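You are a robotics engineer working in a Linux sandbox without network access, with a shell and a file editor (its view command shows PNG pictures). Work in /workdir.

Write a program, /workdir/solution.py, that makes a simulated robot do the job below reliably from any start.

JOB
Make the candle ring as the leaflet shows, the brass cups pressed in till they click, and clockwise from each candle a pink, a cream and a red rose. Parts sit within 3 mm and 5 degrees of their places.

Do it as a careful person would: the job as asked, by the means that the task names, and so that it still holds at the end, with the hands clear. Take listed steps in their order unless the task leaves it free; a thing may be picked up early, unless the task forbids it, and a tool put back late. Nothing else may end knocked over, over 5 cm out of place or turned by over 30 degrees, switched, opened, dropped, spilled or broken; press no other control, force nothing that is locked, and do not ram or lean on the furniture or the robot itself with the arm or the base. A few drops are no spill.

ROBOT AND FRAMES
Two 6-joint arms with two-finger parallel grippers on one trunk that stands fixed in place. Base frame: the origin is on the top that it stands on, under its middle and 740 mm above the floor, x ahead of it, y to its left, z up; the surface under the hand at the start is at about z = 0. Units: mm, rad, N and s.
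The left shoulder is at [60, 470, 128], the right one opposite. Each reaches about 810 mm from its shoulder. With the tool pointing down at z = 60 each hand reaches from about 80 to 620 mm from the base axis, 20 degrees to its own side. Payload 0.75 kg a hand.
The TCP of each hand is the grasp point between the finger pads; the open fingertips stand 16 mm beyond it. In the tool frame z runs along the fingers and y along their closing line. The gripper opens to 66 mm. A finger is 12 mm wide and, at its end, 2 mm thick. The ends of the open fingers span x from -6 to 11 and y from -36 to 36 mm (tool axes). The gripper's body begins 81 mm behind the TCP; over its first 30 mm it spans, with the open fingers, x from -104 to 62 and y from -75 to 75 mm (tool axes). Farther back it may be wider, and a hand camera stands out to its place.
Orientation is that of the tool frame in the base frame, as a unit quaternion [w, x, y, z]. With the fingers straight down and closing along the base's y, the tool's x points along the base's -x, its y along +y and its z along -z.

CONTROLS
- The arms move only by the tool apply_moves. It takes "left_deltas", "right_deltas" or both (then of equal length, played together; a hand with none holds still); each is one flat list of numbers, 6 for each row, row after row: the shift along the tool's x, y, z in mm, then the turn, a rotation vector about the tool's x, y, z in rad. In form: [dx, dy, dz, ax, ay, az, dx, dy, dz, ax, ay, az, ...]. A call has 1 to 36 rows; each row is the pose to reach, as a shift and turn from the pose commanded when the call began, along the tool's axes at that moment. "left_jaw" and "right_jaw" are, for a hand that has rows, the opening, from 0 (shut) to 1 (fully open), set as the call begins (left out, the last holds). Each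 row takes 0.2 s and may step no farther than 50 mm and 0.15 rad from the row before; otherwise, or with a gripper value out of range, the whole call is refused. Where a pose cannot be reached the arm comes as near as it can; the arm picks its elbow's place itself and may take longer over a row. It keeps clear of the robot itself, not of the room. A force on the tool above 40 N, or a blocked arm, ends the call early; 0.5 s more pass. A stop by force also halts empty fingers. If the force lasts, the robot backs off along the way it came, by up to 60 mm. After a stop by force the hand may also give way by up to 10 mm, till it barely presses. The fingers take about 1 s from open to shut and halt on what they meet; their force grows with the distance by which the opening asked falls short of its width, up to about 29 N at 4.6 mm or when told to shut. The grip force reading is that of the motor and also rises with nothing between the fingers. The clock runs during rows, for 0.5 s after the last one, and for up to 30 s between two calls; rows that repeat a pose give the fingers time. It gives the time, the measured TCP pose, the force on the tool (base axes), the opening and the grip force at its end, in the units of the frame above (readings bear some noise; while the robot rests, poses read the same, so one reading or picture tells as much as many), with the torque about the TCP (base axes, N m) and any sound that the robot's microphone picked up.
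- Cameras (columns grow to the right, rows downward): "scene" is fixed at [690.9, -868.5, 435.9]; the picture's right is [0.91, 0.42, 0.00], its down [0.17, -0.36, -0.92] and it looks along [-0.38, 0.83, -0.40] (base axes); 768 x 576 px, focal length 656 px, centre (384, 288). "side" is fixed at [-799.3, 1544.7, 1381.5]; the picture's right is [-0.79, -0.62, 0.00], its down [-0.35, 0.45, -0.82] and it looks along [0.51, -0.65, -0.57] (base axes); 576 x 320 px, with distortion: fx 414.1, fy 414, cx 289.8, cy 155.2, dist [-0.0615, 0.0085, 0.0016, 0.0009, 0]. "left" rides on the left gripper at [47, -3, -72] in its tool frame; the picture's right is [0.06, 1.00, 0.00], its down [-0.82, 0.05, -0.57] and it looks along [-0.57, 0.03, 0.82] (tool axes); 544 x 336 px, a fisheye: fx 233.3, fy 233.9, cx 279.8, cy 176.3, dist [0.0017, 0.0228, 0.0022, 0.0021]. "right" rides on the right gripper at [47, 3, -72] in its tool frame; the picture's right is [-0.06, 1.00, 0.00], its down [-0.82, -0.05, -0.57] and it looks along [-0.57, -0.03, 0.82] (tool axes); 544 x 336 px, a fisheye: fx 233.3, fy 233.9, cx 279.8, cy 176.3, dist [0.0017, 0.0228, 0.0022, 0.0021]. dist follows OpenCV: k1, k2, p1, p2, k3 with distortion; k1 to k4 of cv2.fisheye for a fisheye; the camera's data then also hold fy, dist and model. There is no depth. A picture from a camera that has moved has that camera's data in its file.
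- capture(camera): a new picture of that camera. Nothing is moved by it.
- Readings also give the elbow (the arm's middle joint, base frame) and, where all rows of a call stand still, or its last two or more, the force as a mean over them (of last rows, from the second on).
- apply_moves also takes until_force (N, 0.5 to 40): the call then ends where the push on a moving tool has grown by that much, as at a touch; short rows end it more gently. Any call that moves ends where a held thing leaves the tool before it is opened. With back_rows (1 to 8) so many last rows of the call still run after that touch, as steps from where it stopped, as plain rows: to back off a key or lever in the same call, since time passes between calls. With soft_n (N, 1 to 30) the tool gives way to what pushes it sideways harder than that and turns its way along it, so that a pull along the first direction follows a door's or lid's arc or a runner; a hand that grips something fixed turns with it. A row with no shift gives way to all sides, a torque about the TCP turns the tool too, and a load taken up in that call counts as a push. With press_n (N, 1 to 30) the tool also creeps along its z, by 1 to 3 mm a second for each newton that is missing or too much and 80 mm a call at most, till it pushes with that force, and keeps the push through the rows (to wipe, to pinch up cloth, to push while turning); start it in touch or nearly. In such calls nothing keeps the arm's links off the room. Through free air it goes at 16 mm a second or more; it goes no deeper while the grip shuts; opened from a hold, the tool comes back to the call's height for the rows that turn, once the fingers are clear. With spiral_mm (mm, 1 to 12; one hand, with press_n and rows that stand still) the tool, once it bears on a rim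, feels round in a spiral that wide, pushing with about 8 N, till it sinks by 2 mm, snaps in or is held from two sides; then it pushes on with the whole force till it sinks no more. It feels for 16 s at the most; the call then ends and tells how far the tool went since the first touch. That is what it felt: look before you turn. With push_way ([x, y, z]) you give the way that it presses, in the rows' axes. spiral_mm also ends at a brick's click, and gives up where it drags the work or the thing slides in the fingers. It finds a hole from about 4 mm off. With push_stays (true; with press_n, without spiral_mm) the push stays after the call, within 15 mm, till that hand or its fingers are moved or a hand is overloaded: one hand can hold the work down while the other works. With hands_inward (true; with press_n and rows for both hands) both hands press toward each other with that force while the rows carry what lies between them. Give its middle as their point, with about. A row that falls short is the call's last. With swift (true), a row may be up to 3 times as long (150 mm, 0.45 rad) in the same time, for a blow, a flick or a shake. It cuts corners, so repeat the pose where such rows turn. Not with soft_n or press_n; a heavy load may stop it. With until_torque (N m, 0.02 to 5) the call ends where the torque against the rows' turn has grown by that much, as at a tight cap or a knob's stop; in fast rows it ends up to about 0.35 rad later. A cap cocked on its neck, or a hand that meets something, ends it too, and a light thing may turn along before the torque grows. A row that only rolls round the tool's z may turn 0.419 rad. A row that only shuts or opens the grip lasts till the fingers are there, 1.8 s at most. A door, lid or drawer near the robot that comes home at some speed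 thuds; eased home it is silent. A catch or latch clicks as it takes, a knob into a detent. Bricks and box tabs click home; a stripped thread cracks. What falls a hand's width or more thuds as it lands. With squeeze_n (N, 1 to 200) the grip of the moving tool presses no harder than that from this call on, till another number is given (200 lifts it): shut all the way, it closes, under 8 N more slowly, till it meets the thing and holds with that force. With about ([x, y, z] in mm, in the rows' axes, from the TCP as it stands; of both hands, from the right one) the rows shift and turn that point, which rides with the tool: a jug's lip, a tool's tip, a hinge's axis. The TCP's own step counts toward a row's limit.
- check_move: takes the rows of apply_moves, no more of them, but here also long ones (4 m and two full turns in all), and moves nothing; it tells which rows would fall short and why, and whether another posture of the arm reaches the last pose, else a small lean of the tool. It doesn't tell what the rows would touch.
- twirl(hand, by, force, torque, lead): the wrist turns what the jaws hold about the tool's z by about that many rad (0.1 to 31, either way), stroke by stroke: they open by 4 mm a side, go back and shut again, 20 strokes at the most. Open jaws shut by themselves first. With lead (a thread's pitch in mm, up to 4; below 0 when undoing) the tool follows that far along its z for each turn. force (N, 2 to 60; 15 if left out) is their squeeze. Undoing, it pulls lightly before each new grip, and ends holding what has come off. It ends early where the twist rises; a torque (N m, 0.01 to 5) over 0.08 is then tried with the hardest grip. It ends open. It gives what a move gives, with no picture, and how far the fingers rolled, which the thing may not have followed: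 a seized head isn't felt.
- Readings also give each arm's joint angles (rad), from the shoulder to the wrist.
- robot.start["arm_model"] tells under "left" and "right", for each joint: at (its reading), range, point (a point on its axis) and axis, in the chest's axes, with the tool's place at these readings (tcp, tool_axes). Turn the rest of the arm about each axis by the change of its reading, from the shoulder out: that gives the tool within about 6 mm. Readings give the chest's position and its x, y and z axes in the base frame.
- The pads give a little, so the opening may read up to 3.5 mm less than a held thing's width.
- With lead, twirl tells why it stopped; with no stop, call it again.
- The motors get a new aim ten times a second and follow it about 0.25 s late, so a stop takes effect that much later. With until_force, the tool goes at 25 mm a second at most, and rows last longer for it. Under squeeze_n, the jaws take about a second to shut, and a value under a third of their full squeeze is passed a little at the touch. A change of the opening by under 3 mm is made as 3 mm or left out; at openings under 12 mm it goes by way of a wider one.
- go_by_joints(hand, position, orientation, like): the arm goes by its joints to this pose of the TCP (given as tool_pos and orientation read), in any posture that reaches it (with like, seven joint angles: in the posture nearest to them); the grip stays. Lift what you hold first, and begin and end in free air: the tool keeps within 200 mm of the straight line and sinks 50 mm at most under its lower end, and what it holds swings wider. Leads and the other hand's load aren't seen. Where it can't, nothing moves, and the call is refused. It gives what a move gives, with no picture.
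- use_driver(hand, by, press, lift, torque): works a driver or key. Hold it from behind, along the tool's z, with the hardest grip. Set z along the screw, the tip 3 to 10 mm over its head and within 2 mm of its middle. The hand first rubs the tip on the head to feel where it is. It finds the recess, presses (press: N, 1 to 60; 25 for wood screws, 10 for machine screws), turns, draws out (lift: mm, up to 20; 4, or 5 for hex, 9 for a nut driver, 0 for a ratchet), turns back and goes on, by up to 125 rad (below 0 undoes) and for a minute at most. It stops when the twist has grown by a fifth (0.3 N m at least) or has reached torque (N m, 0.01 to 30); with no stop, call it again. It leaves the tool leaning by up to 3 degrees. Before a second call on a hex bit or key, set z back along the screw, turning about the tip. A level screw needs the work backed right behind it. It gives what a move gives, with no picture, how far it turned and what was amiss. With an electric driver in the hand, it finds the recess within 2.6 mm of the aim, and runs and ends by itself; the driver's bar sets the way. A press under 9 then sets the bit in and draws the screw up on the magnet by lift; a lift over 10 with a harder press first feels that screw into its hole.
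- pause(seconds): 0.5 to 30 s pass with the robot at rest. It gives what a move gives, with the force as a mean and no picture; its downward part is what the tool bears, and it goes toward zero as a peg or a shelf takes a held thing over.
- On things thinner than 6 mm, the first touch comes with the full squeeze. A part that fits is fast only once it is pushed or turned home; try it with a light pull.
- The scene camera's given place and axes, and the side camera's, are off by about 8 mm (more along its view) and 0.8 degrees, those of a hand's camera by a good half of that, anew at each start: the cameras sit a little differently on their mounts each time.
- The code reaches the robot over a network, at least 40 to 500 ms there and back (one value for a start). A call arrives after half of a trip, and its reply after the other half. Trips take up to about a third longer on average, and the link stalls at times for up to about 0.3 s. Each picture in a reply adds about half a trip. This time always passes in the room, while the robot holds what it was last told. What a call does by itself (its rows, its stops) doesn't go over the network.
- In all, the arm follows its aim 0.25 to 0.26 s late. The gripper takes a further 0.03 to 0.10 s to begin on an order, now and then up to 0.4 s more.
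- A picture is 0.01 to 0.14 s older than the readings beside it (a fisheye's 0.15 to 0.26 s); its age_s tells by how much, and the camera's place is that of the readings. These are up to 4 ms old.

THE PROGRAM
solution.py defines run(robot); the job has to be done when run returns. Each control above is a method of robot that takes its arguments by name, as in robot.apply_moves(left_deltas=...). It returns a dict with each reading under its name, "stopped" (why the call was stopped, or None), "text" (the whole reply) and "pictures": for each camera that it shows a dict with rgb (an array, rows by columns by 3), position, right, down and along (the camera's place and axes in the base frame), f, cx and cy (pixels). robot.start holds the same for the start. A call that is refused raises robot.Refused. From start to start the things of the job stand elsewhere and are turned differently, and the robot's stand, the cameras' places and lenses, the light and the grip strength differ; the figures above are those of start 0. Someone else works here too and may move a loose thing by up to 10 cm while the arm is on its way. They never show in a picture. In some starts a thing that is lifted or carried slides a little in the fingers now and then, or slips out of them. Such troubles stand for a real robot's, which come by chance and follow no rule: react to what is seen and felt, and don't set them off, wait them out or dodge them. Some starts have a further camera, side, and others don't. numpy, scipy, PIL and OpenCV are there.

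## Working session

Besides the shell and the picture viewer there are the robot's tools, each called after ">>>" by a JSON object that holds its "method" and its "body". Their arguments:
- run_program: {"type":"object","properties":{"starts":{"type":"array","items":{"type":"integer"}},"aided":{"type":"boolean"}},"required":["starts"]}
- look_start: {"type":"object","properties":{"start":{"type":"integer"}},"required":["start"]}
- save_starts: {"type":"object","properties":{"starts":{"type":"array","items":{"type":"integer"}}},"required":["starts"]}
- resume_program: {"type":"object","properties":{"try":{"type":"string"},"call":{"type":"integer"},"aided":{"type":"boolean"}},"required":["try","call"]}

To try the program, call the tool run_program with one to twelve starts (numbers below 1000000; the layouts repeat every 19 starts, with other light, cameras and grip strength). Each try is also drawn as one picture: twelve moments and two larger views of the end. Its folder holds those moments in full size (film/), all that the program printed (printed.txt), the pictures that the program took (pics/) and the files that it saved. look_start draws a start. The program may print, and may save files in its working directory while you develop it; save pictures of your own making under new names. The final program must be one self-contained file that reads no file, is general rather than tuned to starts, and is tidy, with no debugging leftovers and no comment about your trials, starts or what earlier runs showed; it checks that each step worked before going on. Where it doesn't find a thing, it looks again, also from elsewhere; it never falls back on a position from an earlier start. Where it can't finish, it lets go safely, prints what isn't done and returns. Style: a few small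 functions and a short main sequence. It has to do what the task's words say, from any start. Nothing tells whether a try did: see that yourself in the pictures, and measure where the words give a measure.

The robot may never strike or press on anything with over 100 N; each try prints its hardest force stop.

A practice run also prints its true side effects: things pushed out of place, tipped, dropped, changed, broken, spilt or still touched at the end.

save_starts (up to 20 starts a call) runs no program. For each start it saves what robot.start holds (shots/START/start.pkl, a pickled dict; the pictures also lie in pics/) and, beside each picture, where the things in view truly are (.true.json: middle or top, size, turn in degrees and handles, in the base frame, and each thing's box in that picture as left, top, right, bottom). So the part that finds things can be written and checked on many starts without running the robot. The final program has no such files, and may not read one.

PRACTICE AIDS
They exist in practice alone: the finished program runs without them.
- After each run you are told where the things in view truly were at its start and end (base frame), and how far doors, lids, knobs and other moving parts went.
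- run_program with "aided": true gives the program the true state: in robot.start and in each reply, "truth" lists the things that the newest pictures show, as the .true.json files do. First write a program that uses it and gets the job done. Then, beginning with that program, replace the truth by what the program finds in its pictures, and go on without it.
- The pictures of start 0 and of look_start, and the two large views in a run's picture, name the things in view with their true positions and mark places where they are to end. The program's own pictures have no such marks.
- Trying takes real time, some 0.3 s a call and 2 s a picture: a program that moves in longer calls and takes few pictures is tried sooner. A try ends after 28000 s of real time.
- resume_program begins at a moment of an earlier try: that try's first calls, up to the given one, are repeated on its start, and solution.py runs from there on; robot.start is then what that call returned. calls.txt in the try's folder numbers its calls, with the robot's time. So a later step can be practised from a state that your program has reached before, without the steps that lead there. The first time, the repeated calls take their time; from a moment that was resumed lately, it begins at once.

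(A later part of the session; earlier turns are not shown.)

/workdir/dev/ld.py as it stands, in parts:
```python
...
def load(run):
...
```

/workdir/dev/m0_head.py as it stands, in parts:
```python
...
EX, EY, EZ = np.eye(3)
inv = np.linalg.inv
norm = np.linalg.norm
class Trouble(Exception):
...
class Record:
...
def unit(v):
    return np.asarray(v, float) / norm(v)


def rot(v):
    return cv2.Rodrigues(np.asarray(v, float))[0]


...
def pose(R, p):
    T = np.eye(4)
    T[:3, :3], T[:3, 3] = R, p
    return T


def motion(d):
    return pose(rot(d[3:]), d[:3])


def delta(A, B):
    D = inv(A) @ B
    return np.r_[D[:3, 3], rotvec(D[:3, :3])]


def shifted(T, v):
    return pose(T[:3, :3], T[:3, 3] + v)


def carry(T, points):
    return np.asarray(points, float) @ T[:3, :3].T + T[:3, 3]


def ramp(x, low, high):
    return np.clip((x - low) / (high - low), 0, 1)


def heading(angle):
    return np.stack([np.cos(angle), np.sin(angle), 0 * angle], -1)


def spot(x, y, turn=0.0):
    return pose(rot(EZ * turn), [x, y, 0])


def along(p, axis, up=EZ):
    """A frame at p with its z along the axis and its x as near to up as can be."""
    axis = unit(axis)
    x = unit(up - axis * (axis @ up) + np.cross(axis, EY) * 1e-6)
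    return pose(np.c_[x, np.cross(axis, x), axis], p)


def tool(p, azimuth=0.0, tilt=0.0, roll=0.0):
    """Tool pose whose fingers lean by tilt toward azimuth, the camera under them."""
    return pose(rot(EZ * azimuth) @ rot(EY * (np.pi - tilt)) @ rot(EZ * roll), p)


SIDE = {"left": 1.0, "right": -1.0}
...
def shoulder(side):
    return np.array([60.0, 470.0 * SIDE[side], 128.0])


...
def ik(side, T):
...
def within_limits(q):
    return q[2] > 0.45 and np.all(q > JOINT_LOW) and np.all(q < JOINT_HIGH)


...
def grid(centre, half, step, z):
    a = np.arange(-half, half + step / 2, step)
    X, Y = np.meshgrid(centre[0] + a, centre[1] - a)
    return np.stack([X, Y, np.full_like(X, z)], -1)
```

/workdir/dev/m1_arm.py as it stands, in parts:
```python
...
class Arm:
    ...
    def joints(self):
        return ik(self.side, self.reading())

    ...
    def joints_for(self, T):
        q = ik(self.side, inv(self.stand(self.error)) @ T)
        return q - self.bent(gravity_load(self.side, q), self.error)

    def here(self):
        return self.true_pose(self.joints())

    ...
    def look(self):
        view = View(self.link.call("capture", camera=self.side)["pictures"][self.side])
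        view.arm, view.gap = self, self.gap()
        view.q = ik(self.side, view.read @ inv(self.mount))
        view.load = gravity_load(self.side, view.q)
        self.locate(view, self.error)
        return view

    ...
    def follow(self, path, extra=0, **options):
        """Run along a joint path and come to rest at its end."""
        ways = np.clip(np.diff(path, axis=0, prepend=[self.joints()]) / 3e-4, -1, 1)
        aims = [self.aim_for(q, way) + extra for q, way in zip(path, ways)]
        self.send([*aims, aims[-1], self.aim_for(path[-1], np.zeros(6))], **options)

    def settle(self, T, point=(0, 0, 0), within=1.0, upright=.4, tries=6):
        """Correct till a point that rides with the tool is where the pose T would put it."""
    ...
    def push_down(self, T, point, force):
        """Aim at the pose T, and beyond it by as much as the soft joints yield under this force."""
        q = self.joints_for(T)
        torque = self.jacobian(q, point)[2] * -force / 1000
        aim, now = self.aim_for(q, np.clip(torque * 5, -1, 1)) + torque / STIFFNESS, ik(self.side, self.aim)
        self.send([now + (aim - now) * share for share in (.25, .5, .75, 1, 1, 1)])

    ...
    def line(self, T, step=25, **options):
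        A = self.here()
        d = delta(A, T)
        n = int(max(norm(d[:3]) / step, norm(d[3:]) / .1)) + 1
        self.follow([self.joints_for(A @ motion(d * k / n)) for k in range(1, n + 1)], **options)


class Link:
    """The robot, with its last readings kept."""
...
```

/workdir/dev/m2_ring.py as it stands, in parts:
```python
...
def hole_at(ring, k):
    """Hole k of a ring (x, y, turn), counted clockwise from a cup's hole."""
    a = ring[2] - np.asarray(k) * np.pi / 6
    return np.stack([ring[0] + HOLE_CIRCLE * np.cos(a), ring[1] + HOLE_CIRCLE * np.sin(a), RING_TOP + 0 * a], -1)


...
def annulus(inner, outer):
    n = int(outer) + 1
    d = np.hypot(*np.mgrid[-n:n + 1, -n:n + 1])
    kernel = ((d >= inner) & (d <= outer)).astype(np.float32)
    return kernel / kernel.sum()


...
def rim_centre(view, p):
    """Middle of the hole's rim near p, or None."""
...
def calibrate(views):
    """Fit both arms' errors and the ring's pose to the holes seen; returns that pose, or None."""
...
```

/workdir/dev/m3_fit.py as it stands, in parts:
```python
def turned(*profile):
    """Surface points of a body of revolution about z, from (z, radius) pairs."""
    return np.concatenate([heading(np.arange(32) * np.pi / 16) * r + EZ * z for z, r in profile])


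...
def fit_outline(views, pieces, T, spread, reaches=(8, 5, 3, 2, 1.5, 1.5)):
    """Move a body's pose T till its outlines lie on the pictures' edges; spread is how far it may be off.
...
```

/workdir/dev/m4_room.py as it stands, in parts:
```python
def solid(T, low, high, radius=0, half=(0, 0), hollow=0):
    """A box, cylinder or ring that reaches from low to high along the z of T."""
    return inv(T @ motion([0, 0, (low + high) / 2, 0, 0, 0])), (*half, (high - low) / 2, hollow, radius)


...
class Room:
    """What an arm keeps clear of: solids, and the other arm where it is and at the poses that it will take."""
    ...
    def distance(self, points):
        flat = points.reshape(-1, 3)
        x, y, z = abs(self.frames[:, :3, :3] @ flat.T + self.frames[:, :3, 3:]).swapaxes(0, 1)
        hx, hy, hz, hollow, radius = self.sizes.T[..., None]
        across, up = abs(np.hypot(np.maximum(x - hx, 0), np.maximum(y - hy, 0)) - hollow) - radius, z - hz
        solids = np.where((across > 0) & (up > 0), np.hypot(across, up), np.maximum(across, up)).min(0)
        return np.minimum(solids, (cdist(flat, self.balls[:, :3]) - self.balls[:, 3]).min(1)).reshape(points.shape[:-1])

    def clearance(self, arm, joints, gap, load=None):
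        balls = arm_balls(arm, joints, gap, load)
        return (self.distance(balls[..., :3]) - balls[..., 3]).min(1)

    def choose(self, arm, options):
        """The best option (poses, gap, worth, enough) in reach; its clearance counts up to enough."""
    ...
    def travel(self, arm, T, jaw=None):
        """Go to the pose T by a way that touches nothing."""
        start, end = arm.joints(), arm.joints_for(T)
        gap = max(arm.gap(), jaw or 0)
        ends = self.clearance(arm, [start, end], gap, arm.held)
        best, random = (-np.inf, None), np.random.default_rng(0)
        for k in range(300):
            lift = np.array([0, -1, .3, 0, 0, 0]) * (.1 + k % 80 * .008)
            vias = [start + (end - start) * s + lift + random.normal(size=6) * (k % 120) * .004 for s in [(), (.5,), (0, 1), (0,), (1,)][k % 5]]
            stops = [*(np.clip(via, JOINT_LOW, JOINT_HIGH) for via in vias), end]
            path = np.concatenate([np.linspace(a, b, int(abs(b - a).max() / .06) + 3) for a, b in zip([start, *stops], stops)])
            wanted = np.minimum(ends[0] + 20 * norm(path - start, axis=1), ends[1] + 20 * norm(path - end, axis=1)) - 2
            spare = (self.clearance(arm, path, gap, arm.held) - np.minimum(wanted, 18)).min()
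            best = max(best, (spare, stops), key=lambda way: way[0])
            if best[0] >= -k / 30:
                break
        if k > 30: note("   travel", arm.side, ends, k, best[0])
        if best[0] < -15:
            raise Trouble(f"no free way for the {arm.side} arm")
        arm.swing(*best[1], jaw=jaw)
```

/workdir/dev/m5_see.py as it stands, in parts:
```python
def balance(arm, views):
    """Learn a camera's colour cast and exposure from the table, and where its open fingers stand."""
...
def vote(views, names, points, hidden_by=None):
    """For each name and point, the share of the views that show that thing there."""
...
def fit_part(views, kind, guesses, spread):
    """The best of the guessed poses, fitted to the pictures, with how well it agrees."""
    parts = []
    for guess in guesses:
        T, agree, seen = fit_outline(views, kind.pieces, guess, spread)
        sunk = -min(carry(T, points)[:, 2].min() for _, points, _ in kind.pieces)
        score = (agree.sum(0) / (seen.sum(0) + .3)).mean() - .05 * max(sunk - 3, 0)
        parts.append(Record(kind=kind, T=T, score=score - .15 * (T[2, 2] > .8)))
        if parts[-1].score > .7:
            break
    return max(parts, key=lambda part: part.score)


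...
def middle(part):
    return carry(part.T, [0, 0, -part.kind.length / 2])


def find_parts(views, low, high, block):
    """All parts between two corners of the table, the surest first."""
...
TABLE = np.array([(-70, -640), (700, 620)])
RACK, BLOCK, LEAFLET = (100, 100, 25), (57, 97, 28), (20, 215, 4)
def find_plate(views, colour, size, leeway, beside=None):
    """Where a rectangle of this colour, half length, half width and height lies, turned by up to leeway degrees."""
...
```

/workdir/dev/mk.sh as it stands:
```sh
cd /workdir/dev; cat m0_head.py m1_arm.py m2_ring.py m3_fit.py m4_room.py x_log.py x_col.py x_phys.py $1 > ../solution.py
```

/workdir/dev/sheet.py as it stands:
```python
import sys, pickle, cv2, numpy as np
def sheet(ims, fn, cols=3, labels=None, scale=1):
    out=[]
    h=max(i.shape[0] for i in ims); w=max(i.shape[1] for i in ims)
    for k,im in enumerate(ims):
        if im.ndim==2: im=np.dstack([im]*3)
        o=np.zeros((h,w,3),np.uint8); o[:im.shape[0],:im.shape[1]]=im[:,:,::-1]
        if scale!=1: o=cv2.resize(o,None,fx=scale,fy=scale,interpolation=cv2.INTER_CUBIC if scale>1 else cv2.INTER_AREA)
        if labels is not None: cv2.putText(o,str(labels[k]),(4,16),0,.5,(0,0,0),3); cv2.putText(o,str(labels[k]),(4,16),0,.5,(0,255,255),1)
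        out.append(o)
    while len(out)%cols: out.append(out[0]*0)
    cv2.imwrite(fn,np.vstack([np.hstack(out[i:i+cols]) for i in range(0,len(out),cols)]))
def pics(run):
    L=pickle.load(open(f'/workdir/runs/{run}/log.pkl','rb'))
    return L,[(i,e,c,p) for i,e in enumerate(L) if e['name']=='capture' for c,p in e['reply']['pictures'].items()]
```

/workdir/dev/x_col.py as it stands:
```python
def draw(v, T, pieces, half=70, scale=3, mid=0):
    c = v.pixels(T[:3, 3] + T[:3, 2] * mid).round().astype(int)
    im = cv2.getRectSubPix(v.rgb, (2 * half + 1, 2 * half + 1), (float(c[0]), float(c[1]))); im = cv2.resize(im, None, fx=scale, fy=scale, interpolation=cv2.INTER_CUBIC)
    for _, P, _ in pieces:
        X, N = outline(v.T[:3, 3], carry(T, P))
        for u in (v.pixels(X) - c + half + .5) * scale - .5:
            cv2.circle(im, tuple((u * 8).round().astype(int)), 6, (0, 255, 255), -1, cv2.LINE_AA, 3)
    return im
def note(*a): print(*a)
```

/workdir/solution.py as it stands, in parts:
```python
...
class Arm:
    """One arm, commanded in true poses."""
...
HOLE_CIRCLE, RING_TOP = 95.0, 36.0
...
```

```bash
cd /workdir/dev
python - <<'E'
def sub(f,a,b,n=1):
    s=open(f).read(); assert a in s,(f,a); open(f,'w').write(s.replace(a,b,n))
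sub('m5_see.py','''        parts.append(Record(kind=kind, T=T, score=score - .15 * (T[2, 2] > .8)))''','''        parts.append(Record(kind=kind, T=T, score=score - .15 * (T[2, 2] > .8), agree=agree.sum(1) / (seen.sum(1) + .1)))''')
E
cat > m6_bench.py <<'E'


VIEWPOINTS = [(300, 160, 260, -2.2, .3), (170, 50, 250, -1.9, -.2), (320, 40, 190, -1.2, .1), (400, 0, 200, -1.0, .45),
              (250, 110, 260, -1.2, .1), (330, 120, 230, -.7, -.1), (190, 90, 220, -.5, -.4), (200, 70, 220, .7, -.3),
              (450, 240, 190, .7, -.3), (480, 190, 200, 1.2, -.5), (210, 170, 200, .5, -.5), (220, 250, 190, -1.0, -.4),
              (260, 60, 200, -2.0, -.1), (180, 160, 190, -2.4, 0), (240, 450, 200, -1.8, -.4), (380, 440, 220, -1.8, -.4),
              (460, 420, 200, -1.5, -.4), (320, 410, 280, -2.7, -.5), (230, 480, 250, -1.7, -.6), (390, 420, 300, .8, -.1)]
ROBOT = [solid(spot(0, 0), 0, 400, 52)] + [solid(spot(60, y), 0, *size) for y in (470, -470) for size in ((170, 70), (20, 112))]
CUP_RIM = [("brass", turned((-28, 13), (-16, 13)), 0)]
TURNS = np.arange(24) * np.pi / 12


class Bench:
    """The arms, and what is known of the things before them."""

    def __init__(self, robot):
        link = Link(robot)
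        self.arms = left, right = Arm(link, "left"), Arm(link, "right")
        left.other, right.other = right, left
        self.ring, self.loose, self.placed = None, [], []
        self.furniture = [solid(spot(0, 0), 0, 125, 3000), solid(pose(rot(EY * .5), [500, 190, 0]), 0, 350, 0, (3, 300))]
        self.random = np.random.default_rng(1)

    def seat(self, kind, hole):
        return Record(kind=kind, T=along(hole_at(self.ring, hole) + EZ * kind.seat, -EZ))

    def room(self, arm, floor=45, but=None, other_at=()):
        parts = self.loose + [self.seat(*step) for step in self.placed]
        solids = [solid(part.T, *size) for part in parts if part is not but for size in part.kind.bulk]
        if self.ring is not None:
            solids.append(solid(spot(*self.ring), 0, RING_TOP, 26, hollow=94))
        return Room([solid(spot(0, 0), -200, floor, 3000), *ROBOT, *self.furniture, *solids], arm.other, other_at)

    def go(self, arm, T, jaw=None):
        self.room(arm).travel(arm, T, jaw)

    def park(self, arm):
        T = tool([290, 400 * SIDE[arm.side], 270])
        if norm(delta(arm.here(), T)[:3]) > 30:
            self.go(arm, T)

    def look_at(self, arm, p, way, slant, distance=150, other_at=()):
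        """A picture of the point from a free place, at about this slant from the vertical, along or against the way."""
        room, options = self.room(arm, other_at=other_at), []
        for turn, zenith, far in product(TURNS, slant + np.array([0, -.2, .15, -.45]), distance + np.array([0, 40, 90])):
            sight = heading(turn) * np.sin(zenith) - EZ * np.cos(zenith)
            T = tool(p - sight * far, turn, zenith - .35) @ pose(np.eye(3), -arm.mount[:3, 3])
            free = min(room.distance(p - sight * np.arange(45, far, 15)[:, None]).min(), 12)
            worth = 2 * free + 20 * abs(heading(turn) @ way) - 25 * abs(zenith - slant) - far / 12 + self.random.random()
            options.append(Record(poses=[T], gap=66, worth=worth - norm(T[:3, 3] - shoulder(arm.side)) / 100, enough=25))
        best = room.choose(arm, options)
        if best.room < 8:
            raise Trouble("no place to look from")
        self.go(arm, best.poses[0], jaw=66)
        return arm.look()

    def survey(self, shake=0):
        """Look at the whole table with both hands, and find everything on it."""
        views = []
        for arm in self.arms:
            self.park(arm.other)
            s, room = SIDE[arm.side], self.room(arm, floor=125)
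            for x, y, z, turn, tilt in VIEWPOINTS + self.random.normal(size=(len(VIEWPOINTS), 5)) * [12, 12, 0, .15, .05] * shake:
                T = tool([x, y * s, z], turn * s, tilt)
                if room.choose(arm, [Record(poses=[T], gap=66, worth=0, enough=20)]).room > 8:
                    room.travel(arm, T, jaw=66)
                    views.append(arm.look())
            self.park(arm)
            balance(arm, views)
        if self.ring is None:
            self.ring = calibrate(views)
        if self.ring is None or not self.track_ring(views):
            raise Trouble("the ring is not to be seen")
        self.take_stock(views)

    def take_stock(self, views):
        rack = solid(find_plate(views, "white", RACK, 45), 0, RACK[2], 0, RACK[:2])
        block, leaflet = find_plate(views, "wood", BLOCK, 90), find_plate(views, "white", LEAFLET, 45, Room([rack]))
        self.furniture = [rack, solid(block, 0, BLOCK[2], 0, BLOCK[:2]), solid(spot(leaflet[0, 3] + 395, 0), 0, 900, 0, (200, 2000)),
                          solid(leaflet @ motion([-21, 0, 0, 0, .52, 0]) @ spot(50, 0), 0, 330, 0, (53, 215))]
        taken = [middle(self.seat(*step)) for step in self.placed]
        self.loose = []
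        for part in find_parts(views, *TABLE, block):
            missing = 3 - sum(kind is part.kind for kind in [*(kind for kind, _ in self.placed), *(part.kind for part in self.loose)])
            if all(norm(middle(part) - p) > 28 for p in taken) and part.score > (.3 if missing > 0 else .8):
                self.loose.append(part)
        note("loose", *[f"{part.kind.name} {middle(part).round()} {part.score:.2f};" for part in self.loose])

    def kinds_at(self, hole):
        return [kind for kind, k in self.placed if k == hole]

    def landmark(self, view, p, hole):
        """Where the picture shows this hole, by its rim or its cup."""
        if norm(view.T[:3, 3] - p) > 340 or unit(view.T[:3, 3] - p)[2] < .45:
            return None
        if not self.kinds_at(hole):
            return rim_centre(view, p)
        if CUP in self.kinds_at(hole):
            T, agree, _ = fit_outline([view], CUP_RIM, along(p, -EZ), [5, 5, .01, .001, .001, .001], (5, 3, 2, 1.5))
            return T[:3, 3] if agree > .45 else None

    def search_ring(self, views):
        """The ring's rough pose, from the pattern of its holes and of the parts in them."""
        points = grid(self.ring, 250, 2, RING_TOP)
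        moss, light = vote(views, ["green", "light"], points)
        kernel = annulus(5, 7) - np.pad(annulus(0, 3.5), 4)
        empty, dark = np.maximum(cv2.filter2D(moss, -1, kernel), 0), ramp(cv2.filter2D(light, -1, kernel), -.3, .1)
        images = [empty * (1 - dark if hole % 4 else dark) for hole in range(12)]
        for kind, hole in self.placed:
            if kind.spike:
                images[hole] = cv2.filter2D(vote(views, [kind.colour], points + EZ * (kind.seat + 22))[0], -1, annulus(0, 6))
        best = (0, self.ring)
        for turn in self.ring[2] + np.arange(-105, 105) * .03:
            steps = np.round(hole_at([0, 0, turn], np.arange(12)) / 2).astype(int)
            score = sum(np.roll(image, (y, -x), (0, 1)) for image, (x, y, _) in zip(images, steps)) - .1 * abs(turn - self.ring[2])
            best = max(best, (score.max(), np.r_[points.reshape(-1, 3)[score.argmax(), :2], turn]), key=lambda found: found[0])
        return best[1]

    def track_ring(self, views):
        """Follow the ring, which lies loose; tells whether it was seen."""
        for least in (2, 3):
            ring = self.ring if least == 2 else self.search_ring(views)
            marks = [(hole, *p[:2], norm(view.T[:3, 3] - p) / 300) for view in views for hole in range(12)
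                     if (p := self.landmark(view, hole_at(ring, hole), hole)) is not None]
            if len(marks) >= least:
                holes, seen, noise = np.split(np.array(marks), [1, 3], axis=1)

                def misses(x):
                    return hole_at(ring + x * [1, 1, .01], holes[:, 0])[:, :2] - seen

                x = least_squares(lambda x: np.r_[(misses(x) / noise).ravel(), x / 4], np.zeros(3), loss="soft_l1").x
                good = norm(misses(x), axis=1) < 2
                note("   ring", least, holes[:, 0].astype(int)[:14], x, "miss", norm(misses(x), axis=1)[:14])
                if good.mean() > .6 and len(set(holes[good, 0])) >= least:
                    self.ring = ring + x * [1, 1, .01]
                    return True
        return False

    def overview(self, arm):
        """Two pictures of the whole ring, which is found anew in them."""
        views = [self.look_at(arm, np.r_[self.ring[:2], RING_TOP], way, .3, 230) for way in (EX, EY)]
        if not self.track_ring(views):
            raise Trouble("the ring is not to be seen")
        return views
E
cat > m7_work.py <<'E'


def grip_pose(hold, slant, pad, roll=0.0, flip=0):
    """The tool in a part's frame: slanting from the part's axis toward its x, the camera on the tip's side unless flipped."""
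    return pose(rot(EZ * roll) @ rot(-EY * slant) @ rot(EZ * np.pi * flip), -EZ * hold) @ pose(np.eye(3), [-2.5, 0, -pad])


def drawn_back(T, distance):
    return shifted(T, -distance * T[:3, 2])


def holding(arm, frame):
    """The tool's pose that puts the held part at this frame, with the hand on the side of its x."""
    return frame @ inv(along(arm.held.T[:3, 3], arm.held.T[:3, 2], -EZ))


def show_frame(arm):
    s = SIDE[arm.side]
    return along([220, 23 * s, 190], heading(-2.1 * s))


def plan_grasp(bench, part):
    kind, frame, options = part.kind, along(part.T[:3, 3], part.T[:3, 2]), []
    slants = (.15, .3, .45, .6, .75) + ((1.0, 1.2, 1.4, 1.57, 1.75, 1.95) if kind.stem else ())
    for slant, roll, flip in product(slants, TURNS, (0, 1)):
        tilt = np.arccos(np.clip(-(frame @ grip_pose(0, slant, 0, roll))[2, 2], -1, 1))
        worth = -4 * tilt - flip - (3 if slant > .9 else 12 * abs(slant - .6) + 3 * flip) + .5 * bench.random.random()
        for pad, spare in product(kind.pads, (9, 6, 3.5)) if tilt < 1.1 else ():
            T = frame @ grip_pose(kind.hold, slant, pad, roll, flip)
            options.append(Record(poses=[T, drawn_back(T, 30), drawn_back(T, 65), shifted(T, EZ * 35)], part=part, pad=pad,
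                                  gap=2 * (kind.radius + spare), worth=worth - .4 * (pad - kind.pads[0]), enough=spare))
    plans = [bench.room(arm, -4, part).choose(arm, [Record(**vars(option)) for option in options]) for arm in bench.arms]
    return max(plans, key=lambda plan: plan.merit)


def plan_placing(bench, arm, hole):
    kind, p, options = arm.held.kind, hole_at(bench.ring, hole), []
    for turn, spare in product(TURNS, (7, 4)):
        T = holding(arm, along(p + EZ * kind.release, -EZ, heading(turn)))
        options.append(Record(poses=[T, drawn_back(T, 30), drawn_back(T, 65), shifted(T, EZ * (kind.entry - kind.release + 30))],
                              turn=turn, gap=2 * (kind.radius + spare), enough=spare + 3,
                              worth=heading(turn) @ unit(shoulder(arm.side) - p) + bench.random.random()))
    return bench.room(arm, 0).choose(arm, options)


def has_hold(arm):
    return -9 < arm.gap() - 2 * arm.held.kind.radius < 4


def pick(bench, kind):
    """Take up the part of this kind that is easiest to get at; returns the arm that holds it."""
    plans = [plan for part in bench.loose if part.kind is kind and (plan := plan_grasp(bench, part)).room > -6]
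    if not plans:
        raise Trouble(f"no {kind.name} is in sight and reach")
    plan = max(plans, key=lambda plan: plan.merit + 20 * min(plan.part.score, .9))
    part = plan.part
    bench.park(plan.arm.other)
    side = bench.look_at(plan.arm, middle(part), plan.poses[0][:3, 1], .7)
    for _ in range(3):
        arm = plan.arm
        bench.go(arm, plan.poses[2], jaw=plan.gap)
        found = fit_part([side, arm.look()], kind, leanings(part.T, middle(part), plan.poses[0][:3, 1]), [6, 6, 6, .2, .2, .1])
        change, part.T = delta(part.T, found.T), found.T
        note("  pick", kind.name, arm.side, middle(part), "room %.1f gap %.0f" % (plan.room, plan.gap), "agree", found.agree, "change", change)
        if found.agree.min() < .3:
            raise Trouble(f"a {kind.name} is not where it was")
        plan = plan_grasp(bench, part) if norm(change[:5] * [1, 1, 1, 25, 25]) > 5 else None or plan
        break
    return plan
E
cat > t.py <<'E'
from ld import *
import time
KINDS={k.name:k for k in (CUP,COLLAR,CANDLE,RED,CREAM,PINK)}
def fake_bench(s):
    S=pickle.load(open(f'seen/{s}.pkl','rb')); b=Bench.__new__(Bench); b.random=np.random.default_rng(1)
    arms=[]
    for side in SIDE:
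        a=Arm.__new__(Arm); a.side=side; a.error=S['err'][side]; a.held=None; a.mount=pose(np.eye(3),[47,0,-72])
        a.q=a.joints_for(tool([290,400*SIDE[side],270])); a.joints=(lambda a=a:a.q); a.gap=lambda:66; arms.append(a)
    arms[0].other,arms[1].other=arms[::-1]; b.arms=arms; b.ring=S['ring']; b.placed=[]; F=S['F']; leaflet=F['leaflet']
    b.furniture=[solid(F['rack'],0,25,0,RACK[:2]), solid(F['block'], 0, BLOCK[2], 0, BLOCK[:2]), solid(spot(leaflet[0, 3] + 395, 0), 0, 900, 0, (200, 2000)),
                          solid(leaflet @ motion([-21, 0, 0, 0, .52, 0]) @ spot(50, 0), 0, 330, 0, (53, 215))]
    b.loose=[]
    for n,T,sc in S['parts']:
        if sum(p.kind.name==n for p in b.loose)<3: b.loose.append(Record(kind=KINDS[n],T=T,score=sc))
    return b
if __name__=='__main__':
  for s in map(int,sys.argv[1:]):
    b=fake_bench(s); t=time.time(); out=''
    for kind,hole in STEPS:
        plans=[plan_grasp(b,p) for p in b.loose if p.kind is kind]
        plan=max(plans,key=lambda p:p.merit)
        if plan.room<-50: out+=f' [{kind.name} NONE {[middle(p).round() for p in b.loose if p.kind is kind]}]'; b.loose.remove([p for p in b.loose if p.kind is kind][0]); continue
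        a=plan.arm; part=plan.part; L=inv(plan.poses[0])@part.T; phi=np.arctan2(L[0,2],L[2,2]); b.loose.remove(part)
        tilt=np.arccos(-plan.poses[0][2,2])
        if abs(phi)>.9: L=inv(grip_pose(kind.hold,.6,kind.pads[0]))
        a.held=Record(kind=kind,T=L); pl=plan_placing(b,a,hole); a.held=None; b.placed.append((kind,hole))
        if plan.room<5 or pl.room<5 or (a.side=='left')!=('rose' in kind.name) or tilt>.75:
            out+=f' [{kind.name} {a.side[0]} {middle(part).round().astype(int)} phi {phi:.2f} tilt {tilt:.2f} pad {plan.pad} room {plan.room:.1f}/{plan.enough}; hole {hole} {pl.room:.1f}]'
    print(s,round(time.time()-t),out,flush=True)
E
export OMP_NUM_THREADS=1; (python t.py 0 1 2 3 4 5 6 7 8 9 > o1.txt 2>&1 &  python t.py 10 11 12 13 14 15 16 17 18 > o2.txt 2>&1; wait); cat o1.txt o2.txt
```

```text
0 11  [red rose r [152  43  24] phi 1.40 tilt 0.09 pad 4 room 9.0/9; hole 3 10.0] [red rose l [463 336  21] phi 1.57 tilt 0.52 pad 10 room 4.9/6; hole 11 10.0] [cream rose l [336 191  66] phi 0.60 tilt 0.52 pad 4 room 9.0/9; hole 2 -5.3] [pink rose l [341 338  66] phi 0.60 tilt 0.54 pad 4 room 9.0/9; hole 1 4.9]
1 5  [cream rose l [406 454  21] phi 1.57 tilt 0.01 pad 4 room 9.0/9; hole 2 -5.5] [pink rose l [335 187  66] phi 0.60 tilt 0.44 pad 4 room 9.0/9; hole 1 4.5]
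2 7  [cup r [ 653 -171   12] phi 1.57 tilt 0.53 pad 10 room 1.9/3.5; hole 8 10.0] [collar l [201 -71   8] phi 0.60 tilt 0.58 pad 11 room 9.0/9; hole 0 10.0] [cream rose l [331 192  66] phi 0.60 tilt 0.40 pad 4 room 9.0/9; hole 2 -7.0] [pink rose l [198 345  23] phi 1.57 tilt 0.27 pad 4 room 3.5/3.5; hole 9 10.0]
3 7  [cream rose l [214 292  64] phi 0.60 tilt 0.51 pad 4 room 9.0/9; hole 2 -5.6] [pink rose l [210 214  65] phi 0.60 tilt 0.52 pad 4 room 9.0/9; hole 1 4.3] [pink rose r [108 -72  22] phi 1.57 tilt 0.11 pad 4 room 9.0/9; hole 9 10.0]
4 15  [cup r [ 451 -406   12] phi 1.95 tilt 0.39 pad 7 room 3.5/3.5; hole 4 10.0] [cup r [ 317 -220   14] phi 1.95 tilt 0.86 pad 10 room -1.1/3.5; hole 8 10.0] [cream rose l [485 275  20] phi 1.75 tilt 0.29 pad 10 room 9.0/9; hole 2 -5.3] [cream rose l [374 136  30] phi -1.57 tilt 0.53 pad 4 room 3.5/3.5; hole 10 10.0]
5 6  [red rose l [467 228  22] phi 1.57 tilt 0.33 pad 10 room 3.0/3.5; hole 11 10.0] [cream rose l [190 158  22] phi 1.57 tilt 0.05 pad 4 room 9.0/9; hole 2 -11.5] [pink rose l [138 298  22] phi 1.57 tilt 0.04 pad 4 room 9.0/9; hole 1 -0.0]
6 5  [cup r [ 639 -105   13] phi -0.60 tilt 0.94 pad 7 room 7.8/9; hole 8 10.0] [cream rose r [188 -76  23] phi 1.40 tilt 0.09 pad 4 room 9.0/9; hole 2 10.0]
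7 7  [cup r [ 480 -174   13] phi 1.95 tilt 0.43 pad 10 room 2.4/3.5; hole 8 10.0] [cream rose l [265 338  65] phi 0.60 tilt 0.38 pad 4 room 9.0/9; hole 2 -5.4] [pink rose l [485 271  21] phi 1.57 tilt 0.04 pad 4 room 9.0/9; hole 1 4.8]
8 11  [cup r [ 499 -257   12] phi 1.20 tilt 0.40 pad 7 room 4.4/9; hole 8 10.0] [cream rose l [106 225  18] phi 1.57 tilt 0.01 pad 4 room 9.0/9; hole 2 -10.2] [pink rose l [477 431  22] phi 1.57 tilt 0.03 pad 4 room 9.0/9; hole 1 1.1]
9 12  [collar l [118 -36   7] phi 0.60 tilt 0.65 pad 11 room 8.9/9; hole 8 10.0] [red rose l [285 457  23] phi 1.57 tilt 0.26 pad 4 room 4.1/6; hole 11 10.0] [cream rose l [491 366  22] phi 1.57 tilt 0.04 pad 4 room 9.0/9; hole 2 -5.3] [cream rose l [401 136  24] phi 1.75 tilt 0.26 pad 10 room -0.3/3.5; hole 10 10.0] [pink rose l [137 147  22] phi 1.57 tilt 0.09 pad 4 room 9.0/9; hole 1 5.0]
10 9  [red rose l [447 350  21] phi 1.75 tilt 0.30 pad 4 room 3.5/3.5; hole 11 10.0] [cream rose l [443 253  21] phi 1.57 tilt 0.01 pad 4 room 9.0/9; hole 2 -6.0] [pink rose l [207 216  65] phi 0.60 tilt 0.51 pad 4 room 9.0/9; hole 1 2.7]
11 12  [cup l [146 -84  13] phi 1.57 tilt 0.02 pad 7 room 8.2/9; hole 4 10.0] [cream rose l [330 151  66] phi 0.60 tilt 0.48 pad 4 room 9.0/9; hole 2 -inf] [cream rose l [456 274  27] phi 0.60 tilt 0.94 pad 4 room 2.4/9; hole 10 10.0] [pink rose l [128  92  24] phi 1.40 tilt 0.01 pad 4 room 9.0/9; hole 1 -0.3] [pink rose l [439  75  21] phi -1.40 tilt 0.52 pad 10 room 1.9/3.5; hole 9 10.0]
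12 5  [cream rose l [414 266  65] phi 0.60 tilt 0.57 pad 4 room 9.0/9; hole 2 -6.9] [cream rose r [127  73  23] phi 1.40 tilt 0.07 pad 4 room 9.0/9; hole 6 10.0] [pink rose r [559 -50  21] phi 1.75 tilt 0.32 pad 10 room 9.0/9; hole 9 10.0]
13 5  [cream rose l [498 110  22] phi 1.57 tilt 0.02 pad 4 room 9.0/9; hole 2 0.1]
14 8  [cream rose l [466 302  21] phi 1.40 tilt 0.31 pad 4 room 3.5/3.5; hole 10 10.0]
15 10  [cream rose l [354 418  24] phi 1.57 tilt 0.04 pad 4 room 9.0/9; hole 2 -7.0] [pink rose l [317  81  26] phi 1.95 tilt 0.34 pad 10 room 3.5/3.5; hole 9 10.0]
16 10  [cream rose l [286 142  65] phi 0.60 tilt 0.49 pad 4 room 9.0/9; hole 2 -6.9]
17 6  [red rose r [  77 -101   23] phi 0.60 tilt 0.71 pad 4 room 9.0/9; hole 7 10.0] [cream rose l [451 128  22] phi 1.57 tilt 0.01 pad 4 room 9.0/9; hole 2 -5.3] [pink rose r [ 98 122  25] phi 1.57 tilt 0.13 pad 4 room 9.0/9; hole 9 10.0]
18 15  [cup l [567 -18  13] phi 1.95 tilt 0.63 pad 10 room 1.4/3.5; hole 4 10.0] [cup r [ 396 -356    6] phi 1.95 tilt 0.47 pad 10 room 0.3/3.5; hole 8 10.0] [red rose l [375 237  24] phi 1.95 tilt 0.34 pad 10 room -3.9/3.5; hole 11 10.0] [pink rose l [ 44 328  21] phi 1.57 tilt 0.26 pad 4 room 2.4/3.5; hole 9 10.0] [candle r [ 500 -101   61] phi 0.60 tilt 0.60 pad 4 room 9.0/9; hole 0 -inf] [candle r [ 497 -169   61] phi 0.60 tilt 0.60 pad 4 room 9.0/9; hole 8 -inf]
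```

```bash
cd /workdir/dev
cat > t2.py <<'E'
from t import *
for s in map(int,sys.argv[1:]):
    b=fake_bench(s); b.loose=[]; out=''
    for kind,hole in STEPS:
        a=b.arms[0 if 'rose' in kind.name else 1]; r=[]
        for sl in (.45,.6,.8,1.0,1.2):
            a.held=Record(kind=kind,T=inv(grip_pose(kind.hold,sl,kind.pads[0]))); r.append(plan_placing(b,a,hole).room)
        a.held=None; b.placed.append((kind,hole))
        if r[1]<6: out+=f' [{kind.name} {hole} {np.round(r)}]'
    print(s,out,flush=True)
E
export OMP_NUM_THREADS=1; (python t2.py 0 1 2 3 5 8 > o1.txt 2>&1 &  python t2.py 10 11 12 15 18 > o2.txt 2>&1; wait); cat o1.txt o2.txt
```

```text
0  [cream rose 2 [-10.  -5.   0.  -4.  -3.]] [pink rose 1 [-2.  5. -2. -7. -7.]]
1  [cream rose 2 [-inf  -6.  -0.  -4.  -3.]] [pink rose 1 [-inf   5.  -1.  -4.  -7.]]
2  [cream rose 2 [-inf  -7.  -4.  -3.  -3.]] [pink rose 1 [-inf   5.  -2. -10.  -8.]]
3  [cream rose 2 [-inf  -6.  -0.  -4.  -3.]] [pink rose 1 [-inf   4.  -0.  -7.  -8.]]
5  [cream rose 2 [-inf -11.  -4.  -3.  -5.]] [pink rose 1 [-inf  -0.  -2.  -3.  -8.]]
8  [cream rose 2 [-inf -10.  -3.  -4.  -5.]] [pink rose 1 [-inf   1.  -3.  -4. -10.]]
10  [cream rose 2 [-inf  -6.  -2.  -5.  -5.]] [pink rose 1 [ -4.   3.  -2.   2. -10.]]
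11  [cream rose 2 [-inf -inf  -4.  -3.  -4.]] [pink rose 1 [-inf  -0.  -2.  -7.  -8.]]
12  [cream rose 2 [-inf  -7.   1.  -3.  -6.]]
15  [cream rose 2 [-inf  -7.   0.  -3.  -4.]] [pink rose 1 [-inf   5.  -1.  -7.  -8.]]
18  [candle 0 [-inf -inf  10.  10.  10.]] [candle 8 [-inf -inf  10.  10.   3.]]
```

```bash
cd /workdir/dev
python - <<'E'
def sub(f,a,b,n=1):
    s=open(f).read(); assert a in s,(f,a); open(f,'w').write(s.replace(a,b,n))
sub('m4_room.py','''        return (self.distance(balls[..., :3]) - balls[..., 3]).min(1)''','''        return self.distance(balls[..., :3]) - balls[..., 3]''')
sub('m4_room.py','''np.minimum(ends[0] + 20 * norm(path - start, axis=1), ends[1] + 20 * norm(path - end, axis=1)) - 2''','''np.minimum(*(room + 20 * norm(path - q, axis=1)[:, None] for room, q in zip(ends, (start, end)))) - 2''')
sub('m4_room.py','''arm.side, ends, k''','''arm.side, ends.min(1), k''')
E
cat > m7_work.py <<'E'


SLANTS = (.3, .45, .6, .8)


def grip_pose(hold, slant, pad, roll=0.0, flip=0):
    """The tool in a part's frame: slanting from the part's axis toward its x, the camera on the tip's side unless flipped."""
    return pose(rot(EZ * roll) @ rot(-EY * slant) @ rot(EZ * np.pi * flip), -EZ * hold) @ pose(np.eye(3), [-2.5, 0, -pad])


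def drawn_back(T, distance):
    return shifted(T, -distance * T[:3, 2])


def axis_frame(T, up=EZ):
    return along(T[:3, 3], T[:3, 2], up)


def holding(held, frame):
    """The tool's pose that puts the held part at this frame, with the hand on the side of its x."""
    return frame @ inv(axis_frame(held.T, -EZ))


def slant_of(held):
    return np.arctan2(held.T[0, 2], held.T[2, 2])


def show_pose(arm):
    s = SIDE[arm.side]
    return holding(arm.held, along([220, 23 * s, 220], heading(-2.1 * s)))


def leanings(T, pivot, axis):
    """The pose, and the same tipped about an axis through the pivot."""
    for angle in (0, .3, -.3, .6, -.6):
        yield pose(rot(axis * angle), pivot) @ shifted(T, -pivot)


def plan_placing(bench, arm, held, hole):
    kind, p, options = held.kind, hole_at(bench.ring, hole), []
    for turn, spare in product(TURNS, (7, 4)):
        T = holding(held, along(p + EZ * kind.release, -EZ, heading(turn)))
        options.append(Record(poses=[T, drawn_back(T, 30), drawn_back(T, 65), shifted(T, EZ * (kind.entry - kind.release + 30))],
                              turn=turn, gap=2 * (kind.radius + spare), enough=spare + 3,
                              worth=heading(turn) @ unit(shoulder(arm.side) - p) + bench.random.random()))
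    return bench.room(arm, 0).choose(arm, options)


def ease_of_placing(bench, arm, kind, hole):
    """For each slant of the grip, how well the arm can set the part in: 0 at best, under -5 if it had better not."""
    grips = {slant: Record(kind=kind, T=inv(grip_pose(kind.hold, slant, kind.pads[0]))) for slant in SLANTS}
    return {slant: min(plan_placing(bench, arm, held, hole).room - 9, 0) - 10 * abs(slant - .6) for slant, held in grips.items()}


def plan_grasp(bench, arm, part, ease, near=None):
    """The best grip on a loose part, given the ease of placing it; near is a tool pose to keep close to."""
    kind, frame, options = part.kind, axis_frame(part.T), []
    inward = unit((shoulder(arm.side) - frame[:3, 3]) * [1, 1, 0])
    slants = SLANTS + ((1.0, 1.2, 1.4, 1.57, 1.75, 1.95) if kind.stem else ())
    for slant, roll, flip in product(slants, TURNS, (0, 1) if kind.stem else (0,)):
        T = frame @ grip_pose(0, slant, 0, roll, flip)
        tilt, direct = np.arccos(np.clip(-T[2, 2], -1, 1)), slant in SLANTS and not flip
        worth = max(ease[slant] if direct else max(ease.values()) - 3, -9 - 4 * (slant < 1.1)) - 4 * tilt - flip
        worth += .5 * bench.random.random() - (0 if near is None else 3 * norm(delta(near, T)[3:]))
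        for pad, spare in product(kind.pads, (9, 6, 3.5)) if tilt < 1.1 else ():
            T = frame @ grip_pose(kind.hold, slant, pad, roll, flip)
            poses = [T, drawn_back(T, 25), drawn_back(T, 65), shifted(T, EZ * 35), shifted(T, EZ * 85 + inward * 20)]
            options.append(Record(poses=poses, part=part, gap=2 * (kind.radius + spare), worth=worth - .4 * (pad - kind.pads[0]), enough=spare))
    return bench.room(arm, -4, part).choose(arm, options)


def has_hold(arm, kind):
    return -9 < arm.gap() - 2 * kind.radius < 4


def pick(bench, kind, ease):
    """Take up the part of this kind that is easiest to get at; returns the arm that holds it."""
    plans = [plan_grasp(bench, arm, part, ease[arm]) for part in bench.loose if part.kind is kind for arm in bench.arms]
    plans = [plan for plan in plans if plan.room > -6]
    if not plans:
        raise Trouble(f"no {kind.name} is in sight and reach")
    plan = max(plans, key=lambda plan: plan.merit + 20 * min(plan.part.score, .9))
    arm, part, across = plan.arm, plan.part, plan.poses[0][:3, 1]
    bench.park(arm.other)
    side = bench.look_at(arm, middle(part), across, .7)
    bench.go(arm, plan.poses[2], jaw=plan.gap)
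    found = fit_part([side, arm.look()], kind, leanings(part.T, middle(part), across), [6, 6, 6, .2, .2, .1])
    note("  pick", arm.side, middle(part), "room %.1f gap %.0f" % (plan.room, plan.gap), "agree", found.agree, "change", delta(part.T, found.T))
    part.T = found.T
    if found.agree.min() < .3 or (plan := plan_grasp(bench, arm, part, ease[arm], plan.poses[0])).room < -6:
        raise Trouble(f"a {kind.name} is not where it was")
    T, close, far, lifted, high = plan.poses
    bench.go(arm, far, jaw=plan.gap)
    for stop in (close, T):
        arm.line(stop, step=12)
        arm.settle(stop, within=1.0 if plan.room < 6 else 1.6)
    note("    at", delta(T, arm.here()), "room %.1f gap %.0f" % (plan.room, plan.gap))
    arm.grip(0, squeeze_n=kind.squeeze)
    note("    gap", arm.gap())
    if not has_hold(arm, kind):
        raise Trouble(f"the fingers missed a {kind.name}")
    arm.held = Record(kind=kind, T=inv(arm.here()) @ part.T)
    arm.held.T[1, 3] -= middle(arm.held)[1]
    bench.loose.remove(part)
    arm.line(lifted, step=8)
    arm.line(high)
    return arm


def measure(arm, views):
    """Find how the held part sits in the fingers; tells whether it was clearly seen."""
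    hand, kind = views[0].tool, arm.held.kind
    if not has_hold(arm, kind):
        raise Trouble(f"a {kind.name} has left the fingers")
    found = fit_part(views, kind, leanings(hand @ arm.held.T, hand[:3, 3], hand[:3, 1]), [6, 6, 6, .2, .2, .1])
    note("    measure", found.agree, "change", delta(hand @ arm.held.T, found.T), "held", (inv(hand) @ found.T)[:3, 3], "%.2f" % slant_of(arm.held))
    if found.agree.min() > .25:
        arm.held.T = inv(hand) @ found.T
    return found.agree.min() > .25


def show(bench, arm):
    """Hold the part up before both cameras."""
    bench.go(arm, show_pose(arm))
    T = arm.here() @ arm.held.T
    side = bench.look_at(arm.other, T[:3, 3], arm.here()[:3, 1], 1.2, 140)
    return measure(arm, [arm.look(), side])


def hand_over(giver, taker, T, part, squeeze, width, opening):
    """The taker moves in to the pose T and grips the part; if it has it, the giver lets go and backs off."""
    taker.line(T, step=15)
    taker.settle(T, within=1.5)
    before, gap = taker.gap(), taker.grip(0, squeeze_n=squeeze)
    note("    hand_over", taker.side, gap)
    if max(2, width - 9) < gap < width + 4:
        giver.held, taker.held = None, Record(kind=part.kind, T=inv(taker.here()) @ part.T)
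    free = taker if giver.held else giver
    free.grip(opening if free is giver else before)
    free.line(drawn_back(free.here(), 50))
    return free is giver


def regrip(bench, arm, slant):
    """Change the grip to this slant, while the other hand holds the part by its lower end."""
    kind, other = arm.held.kind, arm.other
    arm.line(show_pose(arm))
    part, width = Record(kind=kind, T=axis_frame(arm.here() @ arm.held.T)), 2 * kind.bulk[-1][2]
    vise = part.T @ grip_pose(-kind.stem, 2.37, 7, -SIDE[arm.side] * np.pi / 2)
    bench.go(other, drawn_back(vise, 40), jaw=width + 16)
    if not hand_over(arm, other, vise, part, 15, width, 2 * kind.radius + 21):
        return
    grip = grip_pose(kind.hold, slant, kind.pads[0])
    for _ in range(2):
        bench.go(arm, drawn_back(part.T @ grip, 50))
        found = fit_part([arm.look()], kind, [part.T], [2, 2, 2, .06, .06, .01])
        note("    regrip", found.agree, delta(part.T, found.T))
        part.T = axis_frame(found.T)
        if hand_over(other, arm, part.T @ grip, part, kind.squeeze, 2 * kind.radius, width + 24):
            return
    raise Trouble(f"the grip on a {kind.name} could not be changed")


def grip_suits(held):
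    """Whether the part sits squarely in the fingers, and so that they stay clear of the ring."""
    x, _, z = carry(inv(axis_frame(held.T, -EZ)), [2.5, 0, held.kind.pads[0]])
    return .2 < slant_of(held) < .95 and abs(held.T[1, 2]) < .2 and abs(x) < 8 and abs(z + held.kind.hold) < 2 + held.kind.length / 7


def press(arm, T):
    """Push the held cup home, harder and harder till it clicks."""
    for force in (8, 13, 18, 23, 28, 33):
        clicked = arm.link.clicks
        arm.push_down(T, arm.held.T[:3, 3], force)
        note("    press", force, delta(T @ arm.held.T, arm.here() @ arm.held.T), arm.link.last[arm.side + "_ft_force"], arm.link.clicks)
        if clicked:
            break
    arm.follow([arm.joints()])
    return arm.link.clicks > 0


def offset(views, kind, T):
    """How far the pictures show the part's middle from where the pose T has it."""
    found = fit_part(views, kind, [T], [4, 4, 4, .08, .08, .3])
    note("    offset", found.agree, middle(found) - middle(Record(kind=kind, T=T)), found.T[:2, 2])
    return middle(found) - middle(Record(kind=kind, T=T)) if found.agree.max() > .25 else np.full(3, 99)


def insert(bench, arm, hole, nudge):
    """Set the held part into its hole under the other hand's camera; tells whether it went in."""
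    held, kind, other, p = arm.held, arm.held.kind, arm.other, hole_at(bench.ring, hole)
    plan = plan_placing(bench, arm, held, hole)
    if plan.room < -4:
        return False

    def above(height):
        return holding(held, along(hole_at(bench.ring, hole) + nudge + EZ * height, -EZ, heading(plan.turn)))

    side = bench.look_at(other, p + EZ * (kind.entry - kind.spike + 15), plan.poses[0][:3, 1], .85, other_at=plan.poses)
    if not bench.track_ring([side]):
        bench.overview(other)
        return False
    if norm(hole_at(bench.ring, hole) - p) > 8:
        return False
    bench.go(arm, above(kind.entry + 30))
    views = [arm.look(), other.look()]
    if not (bench.track_ring(views) and measure(arm, views) and grip_suits(held)):
        return False
    arm.line(above(kind.entry + 3))
    arm.settle(above(kind.entry + 3), carry(held.T, EZ * kind.spike), .6)
    arm.link.clicks = 0
    for height, slack in ((kind.entry - 9, 5.5), (kind.release, 8)):
        arm.line(above(height), step=4)
        lag = (arm.here() @ held.T - above(height) @ held.T)[:3, 3]
        note("    lag", lag)
        if lag[2] > slack:
            break
    else:
        if press(arm, above(0)) if kind is CUP else norm(offset([arm.look(), other.look()], kind, above(kind.release) @ held.T)) < 6:
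            arm.grip(plan.gap)
            arm.held = None
            arm.line(drawn_back(arm.here(), 60), step=12)
            return True
    arm.line(above(kind.entry + 30), step=8)
    return False


def put_down(bench, arm):
    """Leave the held part on a free spot of the table that both arms reach."""
    kind, options, things = arm.held.kind, [], bench.room(arm, -200)
    for x, y in product(np.arange(90, 520, 25), np.arange(-300, 301, 25)):
        worth = min(things.distance(np.array([x, y, 15])), 70) - max(norm(shoulder(side) - [x, y, 0]) for side in SIDE) / 6
        for turn in TURNS[::2]:
            frame = along([x, y, kind.radius + 2], heading(turn)) @ pose(np.eye(3), EZ * (kind.length - kind.spike) / 2)
            if kind is COLLAR:
                frame = along([x, y, 2], -EZ, heading(turn))
            T = holding(arm.held, frame)
            options.append(Record(poses=[T, shifted(T, EZ * 75), drawn_back(T, 65)], gap=2 * kind.radius + 18, enough=10,
                                  worth=worth - norm(ik(arm.side, T)[3::2])))
    plan = bench.room(arm, -4).choose(arm, options)
    if plan.room > -5:
        bench.go(arm, plan.poses[1])
        arm.line(plan.poses[0], step=12)
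        arm.settle(plan.poses[0], within=2.5, upright=1)
        arm.grip(plan.gap)
        bench.loose.append(Record(kind=kind, T=arm.here() @ arm.held.T, score=1))
        note("  put down", middle(bench.loose[-1]))
        arm.held = None
        arm.line(plan.poses[2])
    return not arm.held


def lay_aside(bench, arm):
    bench.park(arm.other)
    while not put_down(bench, arm):
        show(bench, arm)
        regrip(bench, arm, np.pi / 2)
        bench.park(arm.other)


def install(bench, kind, hole):
    """Fetch a part and set it in; if only the other arm has room to do that, lay it where that arm can take it."""
    for arm in bench.arms:
        bench.park(arm) if kind is not None and False else None
    ease = {arm: ease_of_placing(bench, arm, kind, hole) for arm in bench.arms}
    note("  ease", *[np.array([*e.values()]) for e in ease.values()])
    arm = pick(bench, kind, ease)
    if max(ease[arm].values()) < min(-5, max(ease[arm.other].values()) - 3):
        return lay_aside(bench, arm)
    for attempt in range(8):
        if (kind.spike or attempt) and not show(bench, arm):
            continue
        if not grip_suits(arm.held) or plan_placing(bench, arm, arm.held, hole).room < 0 and attempt < 2:
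            if not kind.stem:
                break
            regrip(bench, arm, max(ease[arm], key=ease[arm].get))
        elif insert(bench, arm, hole, bench.random.normal(size=3) * [.4, .4, 0] * max(attempt - 2, 0)):
            bench.placed.append((kind, hole))
            views = [arm.look(), arm.other.look()]
            bench.track_ring(views)
            offset(views, kind, bench.seat(kind, hole).T)
            return
    raise Trouble(f"a {kind.name} would not go in")
E
cat > t3.py <<'E'
from t import *
b=fake_bench(0); b.placed=STEPS[:15]
for a in b.arms:
  for kind in (RED,CUP):
    o=a.other; s=SIDE[a.side]; out=''
    for flip in (0,1):
      for sl in (.3,.6,.8,1.0,1.2,1.57,1.75,1.95):
        a.held=Record(kind=kind,T=inv(grip_pose(kind.hold,sl,kind.pads[0],0,flip))); T=show_pose(a); a.q=a.joints_for(T)
        F=T@a.held.T; F=axis_frame(F); vise=F@grip_pose(-kind.stem,2.37,7,-s*np.pi/2); a.held=None
        a.gap=lambda:2*kind.radius+21
        r=b.room(o,0).clearance(o,[o.joints_for(drawn_back(vise,d)) for d in (0,20,40)],30).min()
        o.q=o.joints_for(tool([290,-400*s,270]))
        out+=' %.2f:%s%s/%.0f/%.0f'%(sl*(1-2*flip),'' if within_limits(a.q) else 'X','' if within_limits(a.joints_for(drawn_back(T,50))) else 'x',r,b.room(a,0).clearance(a,[a.q],60).min())
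    print(a.side,kind.name,out,o.joints_for(vise),o.joints_for(drawn_back(vise,50)))
    a.q=a.joints_for(tool([290,400*s,270]))
E
python t3.py
```

```text
left red rose  0.30:/38/49 0.60:/38/86 0.80:/37/86 1.00:/38/84 1.20:/36/81 1.57:/25/71 1.75:x/17/65 1.95:x/9/60 -0.30:/38/84 -0.60:/38/86 -0.80:/37/86 -1.00:/38/84 -1.20:/36/80 -1.57:/25/70 -1.75:x/17/64 -1.95:x/9/59 [ 0.94  0.16  2.11  2.08  1.06 -0.85] [ 0.82  0.08  2.22  1.99  1.16 -0.84]
left cup  0.30:/25/51 0.60:/26/86 0.80:/25/86 1.00:/23/84 1.20:/19/81 1.57:/9/70 1.75:x/3/64 1.95:x/-5/59 -0.30:/25/84 -0.60:/26/86 -0.80:/25/86 -1.00:/23/84 -1.20:/19/80 -1.57:/9/69 -1.75:x/3/63 -1.95:x/-5/58 [ 0.95  0.19  2.06  2.07  1.05 -0.84] [ 0.83  0.11  2.18  1.99  1.15 -0.83]
right red rose  0.30:/38/60 0.60:/38/87 0.80:/37/87 1.00:/38/85 1.20:/36/81 1.57:/25/71 1.75:/17/65 1.95:x/9/60 -0.30:/38/84 -0.60:/38/87 -0.80:/37/86 -1.00:/38/85 -1.20:/36/81 -1.57:/25/70 -1.75:/17/65 -1.95:x/9/59 [ 0.92  0.17  2.1   2.07  1.09 -0.87] [ 0.8   0.09  2.22  1.99  1.19 -0.86]
right cup  0.30:/25/60 0.60:/26/87 0.80:/25/86 1.00:/23/85 1.20:/19/81 1.57:/9/70 1.75:x/3/64 1.95:x/-5/59 -0.30:/25/84 -0.60:/26/87 -0.80:/25/86 -1.00:/23/84 -1.20:/19/80 -1.57:/9/69 -1.75:x/3/64 -1.95:x/-5/58 [ 0.92  0.2   2.06  2.07  1.08 -0.86] [ 0.8   0.12  2.18  1.99  1.18 -0.85]
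```

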